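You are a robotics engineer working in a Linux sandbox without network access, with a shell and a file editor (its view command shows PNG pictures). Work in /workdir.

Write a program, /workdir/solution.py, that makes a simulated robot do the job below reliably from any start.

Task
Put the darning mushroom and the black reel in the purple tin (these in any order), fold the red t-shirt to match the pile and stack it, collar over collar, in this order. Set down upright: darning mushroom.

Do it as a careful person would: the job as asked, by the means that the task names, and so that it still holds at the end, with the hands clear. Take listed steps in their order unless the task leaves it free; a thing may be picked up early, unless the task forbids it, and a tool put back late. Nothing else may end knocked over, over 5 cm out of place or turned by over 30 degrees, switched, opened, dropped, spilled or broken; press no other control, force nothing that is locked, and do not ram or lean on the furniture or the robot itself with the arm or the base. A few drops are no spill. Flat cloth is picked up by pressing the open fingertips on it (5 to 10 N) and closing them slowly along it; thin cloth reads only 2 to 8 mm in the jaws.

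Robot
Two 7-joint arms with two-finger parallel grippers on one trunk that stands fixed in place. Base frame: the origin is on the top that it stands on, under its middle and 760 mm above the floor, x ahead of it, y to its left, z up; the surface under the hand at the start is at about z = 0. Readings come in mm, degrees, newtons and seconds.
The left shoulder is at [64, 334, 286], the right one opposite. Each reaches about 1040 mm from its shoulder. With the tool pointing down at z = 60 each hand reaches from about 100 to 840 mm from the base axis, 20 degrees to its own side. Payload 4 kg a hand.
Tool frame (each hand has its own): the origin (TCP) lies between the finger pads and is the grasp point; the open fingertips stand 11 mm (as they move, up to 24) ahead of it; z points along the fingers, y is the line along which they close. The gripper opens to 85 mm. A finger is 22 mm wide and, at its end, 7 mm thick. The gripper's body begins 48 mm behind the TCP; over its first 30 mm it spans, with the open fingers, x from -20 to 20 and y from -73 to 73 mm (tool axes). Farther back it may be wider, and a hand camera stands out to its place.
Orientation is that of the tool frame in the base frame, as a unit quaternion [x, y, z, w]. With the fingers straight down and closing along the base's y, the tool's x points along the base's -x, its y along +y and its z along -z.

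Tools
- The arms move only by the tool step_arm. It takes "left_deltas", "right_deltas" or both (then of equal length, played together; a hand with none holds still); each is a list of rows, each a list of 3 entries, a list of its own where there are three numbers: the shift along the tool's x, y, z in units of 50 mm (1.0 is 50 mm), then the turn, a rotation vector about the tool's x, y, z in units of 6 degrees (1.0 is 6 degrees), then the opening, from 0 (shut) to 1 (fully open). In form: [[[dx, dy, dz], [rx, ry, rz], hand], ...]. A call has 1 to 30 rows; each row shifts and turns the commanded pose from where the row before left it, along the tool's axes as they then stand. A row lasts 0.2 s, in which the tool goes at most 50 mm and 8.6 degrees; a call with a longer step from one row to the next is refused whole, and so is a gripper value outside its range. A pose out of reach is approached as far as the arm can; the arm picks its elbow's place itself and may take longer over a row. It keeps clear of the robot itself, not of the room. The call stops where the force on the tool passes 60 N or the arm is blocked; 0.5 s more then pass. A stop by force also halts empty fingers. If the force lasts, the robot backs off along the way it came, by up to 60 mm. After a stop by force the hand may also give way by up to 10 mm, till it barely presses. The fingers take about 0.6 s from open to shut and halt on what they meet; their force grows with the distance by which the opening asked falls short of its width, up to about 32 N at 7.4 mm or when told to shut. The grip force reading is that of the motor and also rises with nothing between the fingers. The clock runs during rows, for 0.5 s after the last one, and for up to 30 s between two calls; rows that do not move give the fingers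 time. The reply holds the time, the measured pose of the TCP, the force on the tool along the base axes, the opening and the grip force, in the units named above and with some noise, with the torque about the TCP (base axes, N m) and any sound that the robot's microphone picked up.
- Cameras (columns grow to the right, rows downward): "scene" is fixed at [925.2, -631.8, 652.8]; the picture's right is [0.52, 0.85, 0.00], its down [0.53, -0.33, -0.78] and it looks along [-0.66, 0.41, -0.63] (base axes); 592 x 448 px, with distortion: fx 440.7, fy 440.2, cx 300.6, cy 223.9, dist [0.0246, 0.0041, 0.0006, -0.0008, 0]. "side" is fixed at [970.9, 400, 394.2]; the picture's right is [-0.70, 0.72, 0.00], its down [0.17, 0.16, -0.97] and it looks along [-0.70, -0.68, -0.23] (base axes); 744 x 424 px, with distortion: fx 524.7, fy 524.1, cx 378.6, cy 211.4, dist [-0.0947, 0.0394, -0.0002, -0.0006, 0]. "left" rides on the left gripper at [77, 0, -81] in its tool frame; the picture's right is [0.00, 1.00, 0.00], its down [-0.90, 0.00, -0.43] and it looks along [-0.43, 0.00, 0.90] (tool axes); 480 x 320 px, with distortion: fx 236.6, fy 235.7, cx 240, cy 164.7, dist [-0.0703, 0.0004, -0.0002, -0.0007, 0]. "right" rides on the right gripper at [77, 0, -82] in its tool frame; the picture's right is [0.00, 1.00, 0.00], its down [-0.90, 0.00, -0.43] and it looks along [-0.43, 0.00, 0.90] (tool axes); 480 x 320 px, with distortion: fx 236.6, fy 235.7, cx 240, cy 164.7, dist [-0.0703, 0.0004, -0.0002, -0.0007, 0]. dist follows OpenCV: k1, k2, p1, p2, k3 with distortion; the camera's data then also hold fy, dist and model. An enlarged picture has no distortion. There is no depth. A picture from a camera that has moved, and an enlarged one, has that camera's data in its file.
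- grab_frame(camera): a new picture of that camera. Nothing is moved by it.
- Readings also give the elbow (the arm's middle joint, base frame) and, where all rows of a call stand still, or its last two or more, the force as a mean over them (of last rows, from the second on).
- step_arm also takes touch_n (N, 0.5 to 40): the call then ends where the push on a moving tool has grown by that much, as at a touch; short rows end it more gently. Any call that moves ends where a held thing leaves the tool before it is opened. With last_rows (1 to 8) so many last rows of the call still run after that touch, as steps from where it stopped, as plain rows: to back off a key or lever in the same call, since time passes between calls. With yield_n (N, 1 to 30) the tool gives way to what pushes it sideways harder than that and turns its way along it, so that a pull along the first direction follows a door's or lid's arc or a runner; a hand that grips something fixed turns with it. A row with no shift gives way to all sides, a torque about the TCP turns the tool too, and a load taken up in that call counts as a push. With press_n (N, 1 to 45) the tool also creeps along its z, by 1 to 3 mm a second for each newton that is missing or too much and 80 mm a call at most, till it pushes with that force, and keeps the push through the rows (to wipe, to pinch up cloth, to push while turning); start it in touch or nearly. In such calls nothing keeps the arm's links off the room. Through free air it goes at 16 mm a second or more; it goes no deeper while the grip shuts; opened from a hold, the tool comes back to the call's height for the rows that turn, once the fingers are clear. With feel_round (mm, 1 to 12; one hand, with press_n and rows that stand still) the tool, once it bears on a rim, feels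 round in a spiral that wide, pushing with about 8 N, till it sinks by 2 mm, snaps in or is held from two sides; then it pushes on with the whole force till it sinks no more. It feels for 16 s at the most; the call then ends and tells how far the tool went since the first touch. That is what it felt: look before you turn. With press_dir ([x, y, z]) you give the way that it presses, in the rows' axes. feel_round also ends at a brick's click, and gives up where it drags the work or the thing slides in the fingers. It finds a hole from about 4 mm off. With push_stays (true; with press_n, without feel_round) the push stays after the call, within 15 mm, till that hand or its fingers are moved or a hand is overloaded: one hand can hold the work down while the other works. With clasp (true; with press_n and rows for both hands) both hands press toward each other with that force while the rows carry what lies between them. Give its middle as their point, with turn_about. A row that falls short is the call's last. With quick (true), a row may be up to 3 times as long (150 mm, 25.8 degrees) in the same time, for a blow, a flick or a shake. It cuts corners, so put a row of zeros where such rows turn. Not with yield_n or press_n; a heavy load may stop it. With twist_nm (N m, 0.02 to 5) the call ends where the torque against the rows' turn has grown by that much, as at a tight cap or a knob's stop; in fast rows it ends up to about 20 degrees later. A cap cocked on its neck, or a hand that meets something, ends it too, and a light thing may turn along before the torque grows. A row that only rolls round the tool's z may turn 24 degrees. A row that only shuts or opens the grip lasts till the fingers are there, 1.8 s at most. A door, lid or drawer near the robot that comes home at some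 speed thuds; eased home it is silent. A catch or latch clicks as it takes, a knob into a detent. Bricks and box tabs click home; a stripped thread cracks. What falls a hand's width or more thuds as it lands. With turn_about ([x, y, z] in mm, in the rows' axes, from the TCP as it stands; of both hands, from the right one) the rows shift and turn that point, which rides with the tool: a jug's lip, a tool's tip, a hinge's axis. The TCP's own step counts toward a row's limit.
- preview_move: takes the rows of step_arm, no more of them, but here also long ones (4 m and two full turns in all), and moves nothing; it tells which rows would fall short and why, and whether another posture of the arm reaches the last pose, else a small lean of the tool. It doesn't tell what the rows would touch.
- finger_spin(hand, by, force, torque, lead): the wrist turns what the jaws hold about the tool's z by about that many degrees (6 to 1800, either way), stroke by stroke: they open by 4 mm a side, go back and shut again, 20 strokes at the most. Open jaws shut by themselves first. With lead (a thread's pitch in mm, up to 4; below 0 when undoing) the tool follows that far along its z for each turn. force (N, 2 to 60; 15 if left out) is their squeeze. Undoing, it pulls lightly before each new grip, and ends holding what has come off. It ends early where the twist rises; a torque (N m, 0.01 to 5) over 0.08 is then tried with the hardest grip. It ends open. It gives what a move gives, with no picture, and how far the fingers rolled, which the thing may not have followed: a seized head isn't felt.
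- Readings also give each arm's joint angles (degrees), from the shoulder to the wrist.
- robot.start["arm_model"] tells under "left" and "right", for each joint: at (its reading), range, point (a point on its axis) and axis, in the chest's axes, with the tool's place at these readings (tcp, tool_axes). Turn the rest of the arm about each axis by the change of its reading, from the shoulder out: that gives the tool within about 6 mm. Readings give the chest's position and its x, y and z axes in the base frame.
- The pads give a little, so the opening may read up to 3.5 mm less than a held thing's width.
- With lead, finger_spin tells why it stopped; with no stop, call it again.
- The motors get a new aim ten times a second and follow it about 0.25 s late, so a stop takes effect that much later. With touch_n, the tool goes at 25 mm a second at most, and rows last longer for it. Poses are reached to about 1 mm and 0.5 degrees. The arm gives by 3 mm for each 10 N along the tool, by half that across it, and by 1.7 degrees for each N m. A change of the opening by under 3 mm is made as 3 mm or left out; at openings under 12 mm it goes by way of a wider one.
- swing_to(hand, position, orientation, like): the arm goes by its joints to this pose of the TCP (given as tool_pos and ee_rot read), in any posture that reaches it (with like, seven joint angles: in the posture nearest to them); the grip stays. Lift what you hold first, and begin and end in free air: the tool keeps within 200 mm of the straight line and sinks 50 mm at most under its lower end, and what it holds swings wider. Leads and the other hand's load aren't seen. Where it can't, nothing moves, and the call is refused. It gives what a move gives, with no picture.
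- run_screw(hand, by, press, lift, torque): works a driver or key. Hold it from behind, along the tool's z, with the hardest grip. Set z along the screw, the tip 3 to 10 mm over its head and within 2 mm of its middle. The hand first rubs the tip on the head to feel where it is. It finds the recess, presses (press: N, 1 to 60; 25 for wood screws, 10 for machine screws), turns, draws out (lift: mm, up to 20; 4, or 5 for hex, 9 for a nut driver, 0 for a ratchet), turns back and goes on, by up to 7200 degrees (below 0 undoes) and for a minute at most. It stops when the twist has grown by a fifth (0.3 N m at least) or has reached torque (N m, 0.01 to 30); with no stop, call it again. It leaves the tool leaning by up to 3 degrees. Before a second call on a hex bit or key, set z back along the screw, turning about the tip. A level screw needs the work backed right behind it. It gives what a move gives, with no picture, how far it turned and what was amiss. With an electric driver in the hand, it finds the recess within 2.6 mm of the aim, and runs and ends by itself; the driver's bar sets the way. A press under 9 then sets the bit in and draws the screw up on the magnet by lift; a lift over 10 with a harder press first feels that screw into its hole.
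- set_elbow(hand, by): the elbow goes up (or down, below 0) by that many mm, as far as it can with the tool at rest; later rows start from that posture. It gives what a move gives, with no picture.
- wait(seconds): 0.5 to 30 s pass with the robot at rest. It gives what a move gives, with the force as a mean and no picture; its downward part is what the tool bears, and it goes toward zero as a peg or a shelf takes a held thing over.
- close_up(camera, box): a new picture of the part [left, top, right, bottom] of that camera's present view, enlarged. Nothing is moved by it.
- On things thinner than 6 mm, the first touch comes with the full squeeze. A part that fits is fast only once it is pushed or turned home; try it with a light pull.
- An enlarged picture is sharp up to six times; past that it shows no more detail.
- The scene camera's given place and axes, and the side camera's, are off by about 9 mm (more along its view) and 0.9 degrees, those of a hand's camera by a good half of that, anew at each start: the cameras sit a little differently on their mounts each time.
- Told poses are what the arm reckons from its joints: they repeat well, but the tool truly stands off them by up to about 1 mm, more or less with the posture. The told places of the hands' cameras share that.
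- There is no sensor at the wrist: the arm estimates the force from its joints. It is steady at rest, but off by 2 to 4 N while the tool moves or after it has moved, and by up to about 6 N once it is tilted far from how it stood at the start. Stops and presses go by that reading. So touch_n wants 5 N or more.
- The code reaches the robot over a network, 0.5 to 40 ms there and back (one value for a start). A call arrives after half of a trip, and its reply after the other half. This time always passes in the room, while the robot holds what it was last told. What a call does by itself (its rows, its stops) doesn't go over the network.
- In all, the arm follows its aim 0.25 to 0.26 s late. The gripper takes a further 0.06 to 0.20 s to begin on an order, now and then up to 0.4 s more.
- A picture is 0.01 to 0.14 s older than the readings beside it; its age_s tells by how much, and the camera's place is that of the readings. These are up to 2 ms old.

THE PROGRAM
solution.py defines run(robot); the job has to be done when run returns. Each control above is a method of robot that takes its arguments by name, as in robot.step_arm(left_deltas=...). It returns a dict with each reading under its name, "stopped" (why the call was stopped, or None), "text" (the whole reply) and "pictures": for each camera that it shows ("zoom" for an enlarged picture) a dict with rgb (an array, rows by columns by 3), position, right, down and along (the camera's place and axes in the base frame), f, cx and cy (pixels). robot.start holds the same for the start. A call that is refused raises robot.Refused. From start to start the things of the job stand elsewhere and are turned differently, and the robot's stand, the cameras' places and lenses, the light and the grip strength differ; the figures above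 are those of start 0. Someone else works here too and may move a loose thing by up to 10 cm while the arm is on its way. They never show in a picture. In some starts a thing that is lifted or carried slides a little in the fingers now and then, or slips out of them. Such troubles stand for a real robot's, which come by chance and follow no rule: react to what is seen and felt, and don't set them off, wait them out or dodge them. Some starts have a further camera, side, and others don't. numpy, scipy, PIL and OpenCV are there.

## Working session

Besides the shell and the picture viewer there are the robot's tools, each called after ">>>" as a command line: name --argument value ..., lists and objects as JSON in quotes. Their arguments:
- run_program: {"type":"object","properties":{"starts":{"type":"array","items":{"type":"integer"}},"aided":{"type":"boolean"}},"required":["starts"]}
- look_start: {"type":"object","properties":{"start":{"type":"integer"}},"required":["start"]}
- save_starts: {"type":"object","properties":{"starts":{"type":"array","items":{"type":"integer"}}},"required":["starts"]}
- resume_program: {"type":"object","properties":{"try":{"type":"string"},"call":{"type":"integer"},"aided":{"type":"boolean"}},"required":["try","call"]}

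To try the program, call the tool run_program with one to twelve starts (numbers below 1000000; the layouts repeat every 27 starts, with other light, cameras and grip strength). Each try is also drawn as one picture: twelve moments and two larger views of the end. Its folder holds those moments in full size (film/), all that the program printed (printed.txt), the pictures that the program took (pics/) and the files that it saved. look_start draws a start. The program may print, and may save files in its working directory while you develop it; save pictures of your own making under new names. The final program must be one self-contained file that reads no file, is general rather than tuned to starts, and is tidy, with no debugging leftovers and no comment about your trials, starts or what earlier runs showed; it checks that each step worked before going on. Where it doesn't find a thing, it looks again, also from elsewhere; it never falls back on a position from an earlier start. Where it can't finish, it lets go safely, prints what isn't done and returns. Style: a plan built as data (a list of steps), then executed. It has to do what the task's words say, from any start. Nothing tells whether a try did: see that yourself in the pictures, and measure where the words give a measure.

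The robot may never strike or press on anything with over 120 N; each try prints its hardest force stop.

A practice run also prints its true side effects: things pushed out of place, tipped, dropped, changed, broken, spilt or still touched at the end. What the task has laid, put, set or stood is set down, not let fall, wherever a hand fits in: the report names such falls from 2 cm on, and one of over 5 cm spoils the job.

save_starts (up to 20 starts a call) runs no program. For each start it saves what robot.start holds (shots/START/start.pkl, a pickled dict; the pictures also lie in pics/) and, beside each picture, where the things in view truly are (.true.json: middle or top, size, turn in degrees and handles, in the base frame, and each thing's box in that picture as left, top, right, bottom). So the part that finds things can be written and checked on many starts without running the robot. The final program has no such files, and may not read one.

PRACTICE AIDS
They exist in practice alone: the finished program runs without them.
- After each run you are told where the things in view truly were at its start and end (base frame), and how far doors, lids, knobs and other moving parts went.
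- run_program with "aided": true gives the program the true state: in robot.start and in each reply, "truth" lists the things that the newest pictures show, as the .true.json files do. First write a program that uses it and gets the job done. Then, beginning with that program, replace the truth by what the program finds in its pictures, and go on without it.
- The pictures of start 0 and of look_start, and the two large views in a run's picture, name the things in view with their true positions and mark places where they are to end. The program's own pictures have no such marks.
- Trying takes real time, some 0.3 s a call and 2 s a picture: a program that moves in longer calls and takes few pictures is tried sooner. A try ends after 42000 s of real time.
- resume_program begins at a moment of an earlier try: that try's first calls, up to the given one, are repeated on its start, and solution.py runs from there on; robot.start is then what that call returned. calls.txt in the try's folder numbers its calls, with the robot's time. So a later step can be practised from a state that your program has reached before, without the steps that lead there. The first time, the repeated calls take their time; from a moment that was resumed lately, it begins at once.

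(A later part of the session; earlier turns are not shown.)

```bash
cd /workdir; mkdir -p dev view; cat > dev/sheet.py <<'E'
import pickle,sys,numpy as np,cv2,json
from PIL import Image
def load(i): return pickle.load(open(f'/workdir/shots/{i}/start.pkl','rb'))
for g in range(3):
    ims=[]
    for i in range(9*g,9*g+9):
        s=load(i); im=s['pictures']['scene']['rgb'].copy()
        im=cv2.resize(im,(592,448))
        cv2.putText(im,str(i),(5,25),0,0.9,(255,255,0),2); ims.append(im)
    Image.fromarray(np.vstack([np.hstack(ims[3*r:3*r+3]) for r in range(3)])).save(f'view/scene{g}.png')
for i in range(27):
    s=load(i)
    T={}
    for c in s['pictures']:
        for t in json.load(open(f'shots/{i}/pics/000_{c}.true.json'))['things']:
            if 'top' in t: continue
            T[t['name']]=t
    print(i,{c:p['rgb'].shape[:2] for c,p in s['pictures'].items()},s['left_tool_pos'],s['right_tool_pos'],s['chest position'], s['pictures']['scene']['position'])
    for n,t in T.items():
        if any(w in n for w in ['shirt','reel','mush','tin','board']): print('    ',n,{k:v for k,v in t.items() if k in('centre','size','yaw','tilt','lies_open','top_z')})
    print('     other:',[n for n in T if not any(w in n for w in ['shirt','reel','mush','tin','board'])])
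E
python3 dev/sheet.py
```

```text
0 {'scene': (448, 592), 'right': (320, 480), 'left': (320, 480), 'side': (424, 744)} [457.4, -46.4, 372.6] [435.3, -549.1, 363.4] [0.0, 0.0, 285.9] [ 925.2 -631.8  652.8]
     darning mushroom {'centre': [199.0, -119.0, 41.0], 'size': [54.0, 54.0, 64.0], 'yaw': 135.0, 'tilt': 0}
     black reel {'centre': [221.0, -47.0, 29.0], 'size': [25.0, 24.0, 40.0], 'yaw': 135.0, 'tilt': 0}
     red t-shirt {'centre': [683.0, -362.0, 32.0], 'top_z': 111.0, 'lies_open': 0.2}
     folded yellow t-shirt {'centre': [441.0, -11.0, 40.0], 'size': [189.0, 229.0, 21.0], 'yaw': 136.0, 'tilt': 0}
     folded teal t-shirt {'centre': [436.0, -5.0, 19.0], 'size': [189.0, 229.0, 21.0], 'yaw': 134.0, 'tilt': 0}
     white pile board {'centre': [438.0, -7.0, 5.0], 'size': [220.0, 250.0, 9.0], 'yaw': 135.0, 'tilt': 0}
     purple tin {'centre': [311.0, -191.0, 27.0], 'size': [150.0, 100.0, 36.0], 'yaw': 135.0, 'tilt': 0}
     other: ['bottle cap', 'water bottle', 'crumpled tissue', 'butterfly ornament', 'tub lid', 'bead loop', 'door key', 'blue door tag']
1 {'scene': (448, 592), 'right': (320, 480), 'left': (320, 480), 'side': (424, 744)} [420.1, 465.5, 319.3] [375.4, 13.2, 360.5] [-0.1, -0.0, 285.8] [911.8 260.4 697.2]
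     darning mushroom {'centre': [157.0, 375.0, 41.0], 'size': [54.0, 54.0, 64.0], 'yaw': 90.0, 'tilt': 0}
     black reel {'centre': [223.0, 410.0, 29.0], 'size': [25.0, 24.0, 40.0], 'yaw': 90.0, 'tilt': 0}
     red t-shirt {'centre': [333.0, -121.0, 32.0], 'top_z': 111.0, 'lies_open': 0.2}
     folded yellow t-shirt {'centre': [404.0, 280.0, 40.0], 'size': [189.0, 229.0, 21.0], 'yaw': 91.0, 'tilt': 0}
     folded teal t-shirt {'centre': [405.0, 288.0, 19.0], 'size': [189.0, 229.0, 21.0], 'yaw': 89.0, 'tilt': 0}
     white pile board {'centre': [405.0, 285.0, 5.0], 'size': [220.0, 250.0, 9.0], 'yaw': 90.0, 'tilt': 0}
     small work board {'centre': [185.0, 300.0, 5.0], 'size': [280.0, 125.0, 9.0], 'yaw': 90.0, 'tilt': 0}
     purple tin {'centre': [185.0, 245.0, 27.0], 'size': [150.0, 100.0, 36.0], 'yaw': 90.0, 'tilt': 0}
     other: ['wrist strap', 'charging cable plug']
2 {'scene': (448, 592), 'right': (320, 480), 'left': (320, 480), 'side': (424, 744)} [370.3, 505.8, 349.2] [371.0, 61.5, 265.3] [0.2, -0.0, 285.7] [ 897.4  313.9 1205.4]
     darning mushroom {'centre': [157.0, 375.0, 41.0], 'size': [54.0, 54.0, 64.0], 'yaw': 90.0, 'tilt': 0}
     black reel {'centre': [223.0, 410.0, 29.0], 'size': [25.0, 24.0, 40.0], 'yaw': 90.0, 'tilt': 0}
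     red t-shirt {'centre': [327.0, -139.0, 32.0], 'top_z': 111.0, 'lies_open': 0.2}
     folded yellow t-shirt {'centre': [405.0, 260.0, 40.0], 'size': [189.0, 229.0, 21.0], 'yaw': 91.0, 'tilt': 0}
     folded teal t-shirt {'centre': [406.0, 269.0, 19.0], 'size': [189.0, 229.0, 21.0], 'yaw': 89.0, 'tilt': 0}
     white pile board {'centre': [406.0, 265.0, 5.0], 'size': [220.0, 250.0, 9.0], 'yaw': 90.0, 'tilt': 0}
     purple tin {'centre': [185.0, 245.0, 27.0], 'size': [150.0, 100.0, 36.0], 'yaw': 90.0, 'tilt': 0}
     small work board {'centre': [185.0, 300.0, 5.0], 'size': [280.0, 125.0, 9.0], 'yaw': 90.0, 'tilt': 0}
     other: ['wrist strap', 'charging cable plug']
3 {'scene': (448, 592), 'right': (320, 480), 'left': (320, 480), 'side': (424, 744)} [458.3, -26.5, 372.1] [380.3, -455.0, 319.2] [-0.1, -0.1, 285.8] [ 880.7 -367.   832.3]
     darning mushroom {'centre': [242.0, -165.0, 41.0], 'size': [54.0, 54.0, 64.0], 'yaw': 133.0, 'tilt': 0}
     black reel {'centre': [267.0, -95.0, 29.0], 'size': [25.0, 24.0, 40.0], 'yaw': 133.0, 'tilt': 0}
     red t-shirt {'centre': [674.0, -345.0, 32.0], 'top_z': 111.0, 'lies_open': 0.2}
     folded yellow t-shirt {'centre': [446.0, -8.0, 40.0], 'size': [189.0, 229.0, 21.0], 'yaw': 135.0, 'tilt': 0}
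     folded teal t-shirt {'centre': [441.0, 0.0, 19.0], 'size': [189.0, 229.0, 21.0], 'yaw': 132.0, 'tilt': 0}
     white pile board {'centre': [444.0, -3.0, 5.0], 'size': [220.0, 250.0, 9.0], 'yaw': 134.0, 'tilt': 0}
     purple tin {'centre': [351.0, -242.0, 27.0], 'size': [150.0, 100.0, 36.0], 'yaw': 133.0, 'tilt': 0}
     small work board {'centre': [314.0, -202.0, 5.0], 'size': [280.0, 125.0, 9.0], 'yaw': 133.0, 'tilt': 0}
     other: ['bottle cap', 'water bottle', 'crumpled tissue', 'butterfly ornament', 'aerial cable end', 'tissue pack', 'tub lid']
4 {'scene': (448, 592), 'right': (320, 480), 'left': (320, 480), 'side': (424, 744)} [454.4, -66.3, 371.9] [367.2, -507.0, 339.6] [-0.1, -0.1, 285.9] [594.7 451.4 758.1]
     darning mushroom {'centre': [199.0, -119.0, 41.0], 'size': [54.0, 54.0, 64.0], 'yaw': 135.0, 'tilt': 0}
     black reel {'centre': [221.0, -47.0, 29.0], 'size': [25.0, 24.0, 40.0], 'yaw': 135.0, 'tilt': 0}
     red t-shirt {'centre': [683.0, -362.0, 32.0], 'top_z': 111.0, 'lies_open': 0.2}
     folded yellow t-shirt {'centre': [424.0, 10.0, 40.0], 'size': [189.0, 229.0, 21.0], 'yaw': 138.0, 'tilt': 0}
     folded teal t-shirt {'centre': [418.0, 14.0, 19.0], 'size': [189.0, 229.0, 21.0], 'yaw': 136.0, 'tilt': 0}
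     white pile board {'centre': [421.0, 15.0, 5.0], 'size': [220.0, 250.0, 9.0], 'yaw': 137.0, 'tilt': 0}
     purple tin {'centre': [311.0, -191.0, 27.0], 'size': [150.0, 100.0, 36.0], 'yaw': 135.0, 'tilt': 0}
     small work board {'centre': [272.0, -152.0, 5.0], 'size': [280.0, 125.0, 9.0], 'yaw': 135.0, 'tilt': 0}
     other: ['bottle cap', 'water bottle', 'butterfly ornament', 'crumpled tissue', 'aerial cable end', 'tub lid', 'tissue pack']
5 {'scene': (448, 592), 'right': (320, 480), 'left': (320, 480), 'side': (424, 744)} [422.7, 622.4, 280.1] [452.7, 79.7, 294.4] [0.0, -0.1, 285.7] [1138.8  426.6 1060.8]
     darning mushroom {'centre': [157.0, 375.0, 41.0], 'size': [54.0, 54.0, 64.0], 'yaw': 90.0, 'tilt': 0}
     black reel {'centre': [223.0, 410.0, 29.0], 'size': [25.0, 24.0, 40.0], 'yaw': 90.0, 'tilt': 0}
     red t-shirt {'centre': [333.0, -121.0, 32.0], 'top_z': 111.0, 'lies_open': 0.2}
     folded yellow t-shirt {'centre': [404.0, 280.0, 40.0], 'size': [189.0, 229.0, 21.0], 'yaw': 91.0, 'tilt': 0}
     folded teal t-shirt {'centre': [405.0, 289.0, 19.0], 'size': [189.0, 229.0, 21.0], 'yaw': 89.0, 'tilt': 0}
     white pile board {'centre': [405.0, 285.0, 5.0], 'size': [220.0, 250.0, 9.0], 'yaw': 90.0, 'tilt': 0}
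     purple tin {'centre': [185.0, 245.0, 27.0], 'size': [150.0, 100.0, 36.0], 'yaw': 90.0, 'tilt': 0}
     other: ['wrist strap', 'charging cable plug', 'power bank']
6 {'scene': (448, 592), 'right': (320, 480), 'left': (320, 480), 'side': (424, 744)} [413.4, 471.4, 312.3] [375.6, 17.9, 358.6] [0.0, -0.0, 285.9] [844.3 180.8 806. ]
     darning mushroom {'centre': [157.0, 375.0, 41.0], 'size': [54.0, 54.0, 64.0], 'yaw': 90.0, 'tilt': 0}
     black reel {'centre': [223.0, 410.0, 29.0], 'size': [25.0, 24.0, 40.0], 'yaw': 90.0, 'tilt': 0}
     red t-shirt {'centre': [330.0, -143.0, 35.0], 'top_z': 117.0, 'lies_open': 0.18}
     folded yellow t-shirt {'centre': [404.0, 280.0, 40.0], 'size': [189.0, 229.0, 21.0], 'yaw': 91.0, 'tilt': 0}
     folded teal t-shirt {'centre': [405.0, 288.0, 19.0], 'size': [189.0, 229.0, 21.0], 'yaw': 89.0, 'tilt': 0}
     white pile board {'centre': [405.0, 285.0, 5.0], 'size': [220.0, 250.0, 9.0], 'yaw': 90.0, 'tilt': 0}
     small work board {'centre': [185.0, 300.0, 5.0], 'size': [280.0, 125.0, 9.0], 'yaw': 90.0, 'tilt': 0}
     purple tin {'centre': [185.0, 245.0, 27.0], 'size': [150.0, 100.0, 36.0], 'yaw': 90.0, 'tilt': 0}
     other: ['wrist strap', 'charging cable plug']
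7 {'scene': (448, 592), 'right': (320, 480), 'left': (320, 480), 'side': (424, 744)} [398.5, 484.5, 362.5] [372.0, 53.6, 326.0] [0.0, 0.2, 285.6] [ 395.  -616.1  711.2]
     darning mushroom {'centre': [157.0, 375.0, 41.0], 'size': [54.0, 54.0, 64.0], 'yaw': 90.0, 'tilt': 0}
     black reel {'centre': [223.0, 410.0, 29.0], 'size': [25.0, 24.0, 40.0], 'yaw': 90.0, 'tilt': 0}
     red t-shirt {'centre': [333.0, -121.0, 32.0], 'top_z': 111.0, 'lies_open': 0.2}
     folded yellow t-shirt {'centre': [404.0, 280.0, 40.0], 'size': [189.0, 229.0, 21.0], 'yaw': 91.0, 'tilt': 0}
     folded teal t-shirt {'centre': [405.0, 289.0, 19.0], 'size': [189.0, 229.0, 21.0], 'yaw': 89.0, 'tilt': 0}
     white pile board {'centre': [405.0, 285.0, 5.0], 'size': [220.0, 250.0, 9.0], 'yaw': 90.0, 'tilt': 0}
     purple tin {'centre': [185.0, 245.0, 27.0], 'size': [150.0, 100.0, 36.0], 'yaw': 90.0, 'tilt': 0}
     small work board {'centre': [185.0, 300.0, 5.0], 'size': [280.0, 125.0, 9.0], 'yaw': 90.0, 'tilt': 0}
     other: ['wrist strap']
8 {'scene': (448, 592), 'right': (320, 480), 'left': (320, 480), 'side': (424, 744)} [454.4, -70.1, 374.5] [381.6, -514.9, 351.9] [-0.2, -0.1, 285.9] [ 848.4 -647.6  743.5]
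     darning mushroom {'centre': [199.0, -119.0, 41.0], 'size': [54.0, 54.0, 64.0], 'yaw': 135.0, 'tilt': 0}
     black reel {'centre': [221.0, -47.0, 29.0], 'size': [25.0, 24.0, 40.0], 'yaw': 135.0, 'tilt': 0}
     red t-shirt {'centre': [688.0, -363.0, 35.0], 'top_z': 117.0, 'lies_open': 0.18}
     folded yellow t-shirt {'centre': [443.0, -7.0, 40.0], 'size': [189.0, 229.0, 21.0], 'yaw': 134.0, 'tilt': 0}
     folded teal t-shirt {'centre': [437.0, 1.0, 19.0], 'size': [189.0, 229.0, 21.0], 'yaw': 132.0, 'tilt': 0}
     white pile board {'centre': [441.0, -3.0, 5.0], 'size': [220.0, 250.0, 9.0], 'yaw': 133.0, 'tilt': 0}
     purple tin {'centre': [311.0, -191.0, 27.0], 'size': [150.0, 100.0, 36.0], 'yaw': 135.0, 'tilt': 0}
     small work board {'centre': [272.0, -152.0, 5.0], 'size': [280.0, 125.0, 9.0], 'yaw': 135.0, 'tilt': 0}
     other: ['bottle cap', 'water bottle', 'butterfly ornament', 'crumpled tissue', 'tub lid', 'aerial cable end', 'tissue pack']
9 {'scene': (448, 592), 'right': (320, 480), 'left': (320, 480), 'side': (424, 744)} [460.1, -8.1, 360.8] [419.3, -490.5, 323.6] [-0.2, -0.0, 286.0] [1195.8 -704.6  887.6]
     darning mushroom {'centre': [199.0, -119.0, 41.0], 'size': [54.0, 54.0, 64.0], 'yaw': 135.0, 'tilt': 0}
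     black reel {'centre': [221.0, -47.0, 29.0], 'size': [25.0, 24.0, 40.0], 'yaw': 135.0, 'tilt': 0}
     red t-shirt {'centre': [688.0, -363.0, 35.0], 'top_z': 117.0, 'lies_open': 0.18}
     folded yellow t-shirt {'centre': [436.0, 5.0, 40.0], 'size': [189.0, 229.0, 21.0], 'yaw': 136.0, 'tilt': 0}
     folded teal t-shirt {'centre': [431.0, 11.0, 19.0], 'size': [189.0, 229.0, 21.0], 'yaw': 134.0, 'tilt': 0}
     white pile board {'centre': [433.0, 9.0, 5.0], 'size': [220.0, 250.0, 9.0], 'yaw': 135.0, 'tilt': 0}
     purple tin {'centre': [311.0, -191.0, 27.0], 'size': [150.0, 100.0, 36.0], 'yaw': 135.0, 'tilt': 0}
     other: ['bottle cap', 'water bottle', 'crumpled tissue', 'butterfly ornament', 'tub lid', 'bead loop', 'door key', 'blue door tag']
10 {'scene': (448, 592), 'right': (320, 480), 'left': (320, 480), 'side': (424, 744)} [420.8, 464.4, 290.4] [451.1, 89.3, 276.5] [0.0, 0.1, 285.9] [867.  287.  749.4]
     darning mushroom {'centre': [157.0, 375.0, 41.0], 'size': [54.0, 54.0, 64.0], 'yaw': 90.0, 'tilt': 0}
     black reel {'centre': [223.0, 410.0, 29.0], 'size': [25.0, 24.0, 40.0], 'yaw': 90.0, 'tilt': 0}
     red t-shirt {'centre': [327.0, -139.0, 32.0], 'top_z': 111.0, 'lies_open': 0.2}
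     folded yellow t-shirt {'centre': [404.0, 280.0, 40.0], 'size': [189.0, 229.0, 21.0], 'yaw': 91.0, 'tilt': 0}
     folded teal t-shirt {'centre': [405.0, 289.0, 19.0], 'size': [189.0, 229.0, 21.0], 'yaw': 89.0, 'tilt': 0}
     white pile board {'centre': [405.0, 285.0, 5.0], 'size': [220.0, 250.0, 9.0], 'yaw': 90.0, 'tilt': 0}
     purple tin {'centre': [185.0, 245.0, 27.0], 'size': [150.0, 100.0, 36.0], 'yaw': 90.0, 'tilt': 0}
     small work board {'centre': [185.0, 300.0, 5.0], 'size': [280.0, 125.0, 9.0], 'yaw': 90.0, 'tilt': 0}
     other: ['wrist strap', 'charging cable plug']
11 {'scene': (448, 592), 'right': (320, 480), 'left': (320, 480), 'side': (424, 744)} [448.4, 102.7, 275.8] [482.7, -251.4, 282.2] [0.1, 0.0, 285.8] [ -89.7 -844.9 1024.3]
     darning mushroom {'centre': [153.0, 176.0, 41.0], 'size': [54.0, 54.0, 64.0], 'yaw': 88.0, 'tilt': 0}
     black reel {'centre': [221.0, 209.0, 29.0], 'size': [25.0, 24.0, 40.0], 'yaw': 88.0, 'tilt': 0}
     red t-shirt {'centre': [331.0, -343.0, 35.0], 'top_z': 117.0, 'lies_open': 0.18}
     folded yellow t-shirt {'centre': [410.0, 73.0, 40.0], 'size': [189.0, 229.0, 21.0], 'yaw': 93.0, 'tilt': 0}
     folded teal t-shirt {'centre': [409.0, 80.0, 19.0], 'size': [189.0, 229.0, 21.0], 'yaw': 90.0, 'tilt': 0}
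     white pile board {'centre': [411.0, 78.0, 5.0], 'size': [220.0, 250.0, 9.0], 'yaw': 92.0, 'tilt': 0}
     purple tin {'centre': [177.0, 45.0, 27.0], 'size': [150.0, 100.0, 36.0], 'yaw': 88.0, 'tilt': 0}
     small work board {'centre': [179.0, 100.0, 5.0], 'size': [280.0, 125.0, 9.0], 'yaw': 88.0, 'tilt': 0}
     other: []
12 {'scene': (448, 592), 'right': (320, 480), 'left': (320, 480), 'side': (424, 744)} [542.9, -25.4, 286.4] [381.0, -456.5, 344.3] [0.1, 0.0, 285.8] [ 837.  -406.4  868.3]
     darning mushroom {'centre': [231.0, -154.0, 41.0], 'size': [54.0, 54.0, 64.0], 'yaw': 130.0, 'tilt': 0}
     black reel {'centre': [259.0, -85.0, 29.0], 'size': [25.0, 24.0, 40.0], 'yaw': 130.0, 'tilt': 0}
     red t-shirt {'centre': [683.0, -362.0, 32.0], 'top_z': 111.0, 'lies_open': 0.2}
     folded yellow t-shirt {'centre': [441.0, -11.0, 40.0], 'size': [189.0, 229.0, 21.0], 'yaw': 136.0, 'tilt': 0}
     folded teal t-shirt {'centre': [436.0, -5.0, 19.0], 'size': [189.0, 229.0, 21.0], 'yaw': 134.0, 'tilt': 0}
     white pile board {'centre': [438.0, -7.0, 5.0], 'size': [220.0, 250.0, 9.0], 'yaw': 135.0, 'tilt': 0}
     purple tin {'centre': [336.0, -235.0, 27.0], 'size': [150.0, 100.0, 36.0], 'yaw': 130.0, 'tilt': 0}
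     small work board {'centre': [300.0, -193.0, 5.0], 'size': [280.0, 125.0, 9.0], 'yaw': 130.0, 'tilt': 0}
     other: ['bottle cap', 'water bottle', 'crumpled tissue', 'butterfly ornament', 'aerial cable end', 'tub lid', 'tissue pack']
13 {'scene': (448, 592), 'right': (320, 480), 'left': (320, 480), 'side': (424, 744)} [455.3, -67.8, 375.2] [382.4, -569.9, 349.7] [-0.0, 0.0, 285.7] [810.1 212.3 817.6]
     darning mushroom {'centre': [199.0, -119.0, 41.0], 'size': [54.0, 54.0, 64.0], 'yaw': 135.0, 'tilt': 0}
     black reel {'centre': [221.0, -47.0, 29.0], 'size': [25.0, 24.0, 40.0], 'yaw': 135.0, 'tilt': 0}
     red t-shirt {'centre': [688.0, -363.0, 35.0], 'top_z': 117.0, 'lies_open': 0.18}
     folded yellow t-shirt {'centre': [442.0, -2.0, 40.0], 'size': [189.0, 229.0, 21.0], 'yaw': 136.0, 'tilt': 0}
     folded teal t-shirt {'centre': [437.0, 5.0, 19.0], 'size': [189.0, 229.0, 21.0], 'yaw': 134.0, 'tilt': 0}
     white pile board {'centre': [440.0, 3.0, 5.0], 'size': [220.0, 250.0, 9.0], 'yaw': 135.0, 'tilt': 0}
     purple tin {'centre': [311.0, -191.0, 27.0], 'size': [150.0, 100.0, 36.0], 'yaw': 135.0, 'tilt': 0}
     other: ['bottle cap', 'water bottle', 'butterfly ornament', 'crumpled tissue', 'tub lid', 'aerial cable end', 'tissue pack', 'bead loop']
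14 {'scene': (448, 592), 'right': (320, 480), 'left': (320, 480), 'side': (424, 744)} [543.1, -22.4, 305.7] [439.5, -447.2, 327.1] [0.0, 0.1, 285.9] [ 900.2 -199.   894.2]
     darning mushroom {'centre': [199.0, -119.0, 41.0], 'size': [54.0, 54.0, 64.0], 'yaw': 135.0, 'tilt': 0}
     black reel {'centre': [221.0, -47.0, 29.0], 'size': [25.0, 24.0, 40.0], 'yaw': 135.0, 'tilt': 0}
     red t-shirt {'centre': [688.0, -363.0, 35.0], 'top_z': 117.0, 'lies_open': 0.18}
     folded yellow t-shirt {'centre': [441.0, -11.0, 41.0], 'size': [189.0, 229.0, 21.0], 'yaw': 136.0, 'tilt': 0}
     folded teal t-shirt {'centre': [436.0, -5.0, 19.0], 'size': [189.0, 229.0, 21.0], 'yaw': 134.0, 'tilt': 0}
     white pile board {'centre': [438.0, -7.0, 5.0], 'size': [220.0, 250.0, 9.0], 'yaw': 135.0, 'tilt': 0}
     purple tin {'centre': [311.0, -191.0, 27.0], 'size': [150.0, 100.0, 36.0], 'yaw': 135.0, 'tilt': 0}
     small work board {'centre': [272.0, -152.0, 5.0], 'size': [280.0, 125.0, 9.0], 'yaw': 135.0, 'tilt': 0}
     other: ['bottle cap', 'water bottle', 'crumpled tissue', 'bead loop', 'butterfly ornament', 'door key']
15 {'scene': (448, 592), 'right': (320, 480), 'left': (320, 480), 'side': (424, 744)} [458.3, -38.1, 372.4] [407.2, -476.0, 355.0] [0.0, -0.1, 285.8] [ 828.6 -559.7  789.4]
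     darning mushroom {'centre': [203.0, -129.0, 41.0], 'size': [54.0, 54.0, 64.0], 'yaw': 136.0, 'tilt': 0}
     black reel {'centre': [223.0, -58.0, 29.0], 'size': [25.0, 24.0, 40.0], 'yaw': 136.0, 'tilt': 0}
     red t-shirt {'centre': [674.0, -345.0, 32.0], 'top_z': 111.0, 'lies_open': 0.2}
     folded yellow t-shirt {'centre': [411.0, 23.0, 40.0], 'size': [189.0, 229.0, 21.0], 'yaw': 134.0, 'tilt': 0}
     folded teal t-shirt {'centre': [404.0, 31.0, 19.0], 'size': [189.0, 229.0, 21.0], 'yaw': 131.0, 'tilt': 0}
     white pile board {'centre': [408.0, 28.0, 5.0], 'size': [220.0, 250.0, 9.0], 'yaw': 133.0, 'tilt': 0}
     purple tin {'centre': [315.0, -200.0, 27.0], 'size': [150.0, 100.0, 36.0], 'yaw': 136.0, 'tilt': 0}
     small work board {'centre': [276.0, -161.0, 5.0], 'size': [280.0, 125.0, 9.0], 'yaw': 136.0, 'tilt': 0}
     other: ['bottle cap', 'water bottle', 'crumpled tissue', 'butterfly ornament', 'aerial cable end', 'tub lid', 'bead loop']
16 {'scene': (448, 592), 'right': (320, 480), 'left': (320, 480), 'side': (424, 744)} [426.3, 620.7, 286.1] [372.6, 50.3, 279.5] [-0.1, 0.1, 285.8] [ 937.4 -150.1  696.8]
     darning mushroom {'centre': [157.0, 375.0, 41.0], 'size': [54.0, 54.0, 64.0], 'yaw': 90.0, 'tilt': 0}
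     black reel {'centre': [223.0, 410.0, 29.0], 'size': [25.0, 24.0, 40.0], 'yaw': 90.0, 'tilt': 0}
     red t-shirt {'centre': [330.0, -117.0, 35.0], 'top_z': 117.0, 'lies_open': 0.18}
     folded yellow t-shirt {'centre': [404.0, 280.0, 40.0], 'size': [189.0, 229.0, 21.0], 'yaw': 91.0, 'tilt': 0}
     folded teal t-shirt {'centre': [405.0, 289.0, 19.0], 'size': [189.0, 229.0, 21.0], 'yaw': 89.0, 'tilt': 0}
     white pile board {'centre': [405.0, 285.0, 5.0], 'size': [220.0, 250.0, 9.0], 'yaw': 90.0, 'tilt': 0}
     purple tin {'centre': [185.0, 245.0, 27.0], 'size': [150.0, 100.0, 36.0], 'yaw': 90.0, 'tilt': 0}
     small work board {'centre': [185.0, 300.0, 5.0], 'size': [280.0, 125.0, 9.0], 'yaw': 90.0, 'tilt': 0}
     other: ['wrist strap', 'charging cable plug', 'power bank']
17 {'scene': (448, 592), 'right': (320, 480), 'left': (320, 480), 'side': (424, 744)} [540.4, -56.4, 291.9] [434.6, -494.2, 336.9] [0.0, 0.0, 285.8] [ 841.8 -473.9  822.7]
     darning mushroom {'centre': [199.0, -119.0, 41.0], 'size': [54.0, 54.0, 64.0], 'yaw': 135.0, 'tilt': 0}
     black reel {'centre': [221.0, -47.0, 29.0], 'size': [25.0, 24.0, 40.0], 'yaw': 135.0, 'tilt': 0}
     red t-shirt {'centre': [669.0, -344.0, 35.0], 'top_z': 117.0, 'lies_open': 0.18}
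     folded yellow t-shirt {'centre': [441.0, -11.0, 40.0], 'size': [189.0, 229.0, 21.0], 'yaw': 136.0, 'tilt': 0}
     folded teal t-shirt {'centre': [436.0, -5.0, 19.0], 'size': [189.0, 229.0, 21.0], 'yaw': 134.0, 'tilt': 0}
     white pile board {'centre': [438.0, -7.0, 5.0], 'size': [220.0, 250.0, 9.0], 'yaw': 135.0, 'tilt': 0}
     purple tin {'centre': [311.0, -191.0, 27.0], 'size': [150.0, 100.0, 36.0], 'yaw': 135.0, 'tilt': 0}
     small work board {'centre': [272.0, -152.0, 5.0], 'size': [280.0, 125.0, 9.0], 'yaw': 135.0, 'tilt': 0}
     other: ['bottle cap', 'water bottle', 'crumpled tissue', 'tub lid', 'bead loop', 'door key', 'blue door tag']
18 {'scene': (448, 592), 'right': (320, 480), 'left': (320, 480), 'side': (424, 744)} [459.5, -17.9, 372.6] [433.5, -531.2, 344.9] [0.0, 0.0, 285.6] [ 978.6 -389.4  747.8]
     darning mushroom {'centre': [213.0, -140.0, 41.0], 'size': [54.0, 54.0, 64.0], 'yaw': 129.0, 'tilt': 0}
     black reel {'centre': [243.0, -71.0, 29.0], 'size': [25.0, 24.0, 40.0], 'yaw': 129.0, 'tilt': 0}
     red t-shirt {'centre': [683.0, -362.0, 32.0], 'top_z': 111.0, 'lies_open': 0.2}
     folded yellow t-shirt {'centre': [432.0, 0.0, 40.0], 'size': [189.0, 229.0, 21.0], 'yaw': 136.0, 'tilt': 0}
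     folded teal t-shirt {'centre': [426.0, 7.0, 19.0], 'size': [189.0, 229.0, 21.0], 'yaw': 133.0, 'tilt': 0}
     white pile board {'centre': [429.0, 4.0, 5.0], 'size': [220.0, 250.0, 9.0], 'yaw': 134.0, 'tilt': 0}
     other: ['bottle cap', 'water bottle', 'crumpled tissue', 'tub lid', 'butterfly ornament', 'bead loop', 'door key', 'blue door tag', 'cellar key']
19 {'scene': (448, 592), 'right': (320, 480), 'left': (320, 480), 'side': (424, 744)} [459.8, -11.2, 374.9] [429.7, -611.8, 316.1] [0.0, -0.2, 285.8] [ 952.9 -262.8  826.2]
     darning mushroom {'centre': [199.0, -119.0, 41.0], 'size': [54.0, 54.0, 64.0], 'yaw': 135.0, 'tilt': 0}
     black reel {'centre': [221.0, -47.0, 29.0], 'size': [25.0, 24.0, 40.0], 'yaw': 135.0, 'tilt': 0}
     red t-shirt {'centre': [688.0, -363.0, 35.0], 'top_z': 117.0, 'lies_open': 0.18}
     folded yellow t-shirt {'centre': [441.0, -11.0, 40.0], 'size': [189.0, 229.0, 21.0], 'yaw': 136.0, 'tilt': 0}
     folded teal t-shirt {'centre': [436.0, -5.0, 19.0], 'size': [189.0, 229.0, 21.0], 'yaw': 134.0, 'tilt': 0}
     other: ['bottle cap', 'water bottle', 'tub lid', 'crumpled tissue', 'bead loop', 'door key', 'butterfly ornament', 'blue door tag', 'plastic tub', 'bunch of keys']
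20 {'scene': (448, 592), 'right': (320, 480), 'left': (320, 480), 'side': (424, 744)} [452.2, -83.8, 269.5] [425.1, -460.8, 368.4] [-0.1, -0.1, 285.7] [ 869.1 -513.8  801.8]
     darning mushroom {'centre': [199.0, -119.0, 41.0], 'size': [54.0, 54.0, 64.0], 'yaw': 135.0, 'tilt': 0}
     black reel {'centre': [221.0, -47.0, 29.0], 'size': [25.0, 24.0, 40.0], 'yaw': 135.0, 'tilt': 0}
     red t-shirt {'centre': [683.0, -362.0, 32.0], 'top_z': 111.0, 'lies_open': 0.2}
     folded yellow t-shirt {'centre': [450.0, -16.0, 40.0], 'size': [189.0, 229.0, 21.0], 'yaw': 139.0, 'tilt': 0}
     folded teal t-shirt {'centre': [444.0, -13.0, 19.0], 'size': [189.0, 229.0, 21.0], 'yaw': 136.0, 'tilt': 0}
     white pile board {'centre': [447.0, -12.0, 5.0], 'size': [220.0, 250.0, 9.0], 'yaw': 138.0, 'tilt': 0}
     purple tin {'centre': [311.0, -191.0, 27.0], 'size': [150.0, 100.0, 36.0], 'yaw': 135.0, 'tilt': 0}
     small work board {'centre': [272.0, -152.0, 5.0], 'size': [280.0, 125.0, 9.0], 'yaw': 135.0, 'tilt': 0}
     other: ['bottle cap', 'water bottle', 'crumpled tissue', 'butterfly ornament']
21 {'scene': (448, 592), 'right': (320, 480), 'left': (320, 480), 'side': (424, 744)} [411.4, 518.1, 295.4] [451.2, 88.6, 316.7] [0.0, -0.0, 286.0] [864.8 313.8 776.3]
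     darning mushroom {'centre': [157.0, 375.0, 41.0], 'size': [54.0, 54.0, 64.0], 'yaw': 90.0, 'tilt': 0}
     black reel {'centre': [223.0, 410.0, 29.0], 'size': [25.0, 24.0, 40.0], 'yaw': 90.0, 'tilt': 0}
     red t-shirt {'centre': [333.0, -121.0, 32.0], 'top_z': 111.0, 'lies_open': 0.2}
     folded yellow t-shirt {'centre': [404.0, 280.0, 41.0], 'size': [189.0, 229.0, 21.0], 'yaw': 91.0, 'tilt': 0}
     folded teal t-shirt {'centre': [405.0, 288.0, 19.0], 'size': [189.0, 229.0, 21.0], 'yaw': 89.0, 'tilt': 0}
     white pile board {'centre': [405.0, 285.0, 5.0], 'size': [220.0, 250.0, 9.0], 'yaw': 90.0, 'tilt': 0}
     purple tin {'centre': [185.0, 245.0, 27.0], 'size': [150.0, 100.0, 36.0], 'yaw': 90.0, 'tilt': 0}
     small work board {'centre': [185.0, 300.0, 5.0], 'size': [280.0, 125.0, 9.0], 'yaw': 90.0, 'tilt': 0}
     other: ['sewing thread', 'wrist strap', 'charging cable plug', 'power bank']
22 {'scene': (448, 592), 'right': (320, 480), 'left': (320, 480), 'side': (424, 744)} [479.0, 495.4, 334.2] [372.9, 48.0, 286.2] [0.1, -0.1, 285.8] [990.5 108.1 706. ]
     darning mushroom {'centre': [157.0, 375.0, 41.0], 'size': [54.0, 54.0, 64.0], 'yaw': 90.0, 'tilt': 0}
     black reel {'centre': [223.0, 410.0, 29.0], 'size': [25.0, 24.0, 40.0], 'yaw': 90.0, 'tilt': 0}
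     red t-shirt {'centre': [330.0, -117.0, 35.0], 'top_z': 117.0, 'lies_open': 0.18}
     folded yellow t-shirt {'centre': [404.0, 280.0, 40.0], 'size': [189.0, 229.0, 21.0], 'yaw': 91.0, 'tilt': 0}
     folded teal t-shirt {'centre': [405.0, 289.0, 19.0], 'size': [189.0, 229.0, 21.0], 'yaw': 89.0, 'tilt': 0}
     white pile board {'centre': [405.0, 285.0, 5.0], 'size': [220.0, 250.0, 9.0], 'yaw': 90.0, 'tilt': 0}
     purple tin {'centre': [185.0, 245.0, 27.0], 'size': [150.0, 100.0, 36.0], 'yaw': 90.0, 'tilt': 0}
     small work board {'centre': [185.0, 300.0, 5.0], 'size': [280.0, 125.0, 9.0], 'yaw': 90.0, 'tilt': 0}
     other: ['wrist strap']
23 {'scene': (448, 592), 'right': (320, 480), 'left': (320, 480), 'side': (424, 744)} [400.3, 614.5, 320.8] [371.6, 58.4, 309.7] [0.0, -0.0, 285.6] [963.3 309.8 718.8]
     darning mushroom {'centre': [157.0, 375.0, 41.0], 'size': [54.0, 54.0, 64.0], 'yaw': 90.0, 'tilt': 0}
     black reel {'centre': [223.0, 410.0, 29.0], 'size': [25.0, 24.0, 40.0], 'yaw': 90.0, 'tilt': 0}
     red t-shirt {'centre': [330.0, -117.0, 35.0], 'top_z': 117.0, 'lies_open': 0.18}
     folded yellow t-shirt {'centre': [404.0, 280.0, 40.0], 'size': [189.0, 229.0, 21.0], 'yaw': 91.0, 'tilt': 0}
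     folded teal t-shirt {'centre': [405.0, 288.0, 19.0], 'size': [189.0, 229.0, 21.0], 'yaw': 89.0, 'tilt': 0}
     white pile board {'centre': [405.0, 285.0, 5.0], 'size': [220.0, 250.0, 9.0], 'yaw': 90.0, 'tilt': 0}
     purple tin {'centre': [185.0, 245.0, 27.0], 'size': [150.0, 100.0, 36.0], 'yaw': 90.0, 'tilt': 0}
     small work board {'centre': [185.0, 300.0, 5.0], 'size': [280.0, 125.0, 9.0], 'yaw': 90.0, 'tilt': 0}
     other: ['wrist strap', 'charging cable plug', 'power bank']
24 {'scene': (448, 592), 'right': (320, 480), 'left': (320, 480), 'side': (424, 744)} [541.8, -37.8, 281.4] [412.1, -594.1, 308.0] [0.0, -0.2, 285.8] [ 781.3 -400.7  926.1]
     darning mushroom {'centre': [199.0, -119.0, 41.0], 'size': [54.0, 54.0, 64.0], 'yaw': 135.0, 'tilt': 0}
     black reel {'centre': [221.0, -47.0, 29.0], 'size': [25.0, 24.0, 40.0], 'yaw': 135.0, 'tilt': 0}
     red t-shirt {'centre': [688.0, -363.0, 35.0], 'top_z': 117.0, 'lies_open': 0.18}
     folded yellow t-shirt {'centre': [441.0, -11.0, 40.0], 'size': [189.0, 229.0, 21.0], 'yaw': 136.0, 'tilt': 0}
     folded teal t-shirt {'centre': [436.0, -5.0, 19.0], 'size': [189.0, 229.0, 21.0], 'yaw': 134.0, 'tilt': 0}
     white pile board {'centre': [438.0, -7.0, 5.0], 'size': [220.0, 250.0, 9.0], 'yaw': 135.0, 'tilt': 0}
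     other: ['bottle cap', 'water bottle', 'crumpled tissue', 'tub lid', 'butterfly ornament', 'bead loop', 'door key', 'blue door tag', 'plastic tub']
25 {'scene': (448, 592), 'right': (320, 480), 'left': (320, 480), 'side': (424, 744)} [453.8, -72.6, 372.9] [413.1, -533.1, 288.9] [0.1, 0.0, 286.0] [645.3 374.5 800.4]
     darning mushroom {'centre': [203.0, -127.0, 41.0], 'size': [54.0, 54.0, 64.0], 'yaw': 131.0, 'tilt': 0}
     black reel {'centre': [230.0, -58.0, 29.0], 'size': [25.0, 24.0, 40.0], 'yaw': 131.0, 'tilt': 0}
     red t-shirt {'centre': [683.0, -362.0, 32.0], 'top_z': 111.0, 'lies_open': 0.2}
     folded yellow t-shirt {'centre': [441.0, -11.0, 40.0], 'size': [189.0, 229.0, 21.0], 'yaw': 136.0, 'tilt': 0}
     folded teal t-shirt {'centre': [436.0, -5.0, 19.0], 'size': [189.0, 229.0, 21.0], 'yaw': 134.0, 'tilt': 0}
     white pile board {'centre': [438.0, -7.0, 5.0], 'size': [220.0, 250.0, 9.0], 'yaw': 135.0, 'tilt': 0}
     other: ['bottle cap', 'water bottle', 'crumpled tissue', 'tub lid', 'bead loop', 'door key', 'butterfly ornament', 'blue door tag', 'cellar key']
26 {'scene': (448, 592), 'right': (320, 480), 'left': (320, 480), 'side': (424, 744)} [459.0, -14.9, 371.9] [383.6, -540.7, 316.3] [-0.1, -0.1, 286.0] [ 950.1 -292.1  809.3]
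     darning mushroom {'centre': [199.0, -119.0, 41.0], 'size': [54.0, 54.0, 64.0], 'yaw': 135.0, 'tilt': 0}
     black reel {'centre': [221.0, -47.0, 29.0], 'size': [25.0, 24.0, 40.0], 'yaw': 135.0, 'tilt': 0}
     red t-shirt {'centre': [683.0, -362.0, 32.0], 'top_z': 111.0, 'lies_open': 0.2}
     folded yellow t-shirt {'centre': [441.0, -11.0, 40.0], 'size': [189.0, 229.0, 21.0], 'yaw': 136.0, 'tilt': 0}
     folded teal t-shirt {'centre': [436.0, -5.0, 19.0], 'size': [189.0, 229.0, 21.0], 'yaw': 134.0, 'tilt': 0}
     white pile board {'centre': [438.0, -7.0, 5.0], 'size': [220.0, 250.0, 9.0], 'yaw': 135.0, 'tilt': 0}
     other: ['bottle cap', 'water bottle', 'crumpled tissue', 'butterfly ornament', 'tub lid', 'tissue pack', 'bead loop', 'door key', 'blue door tag']
```

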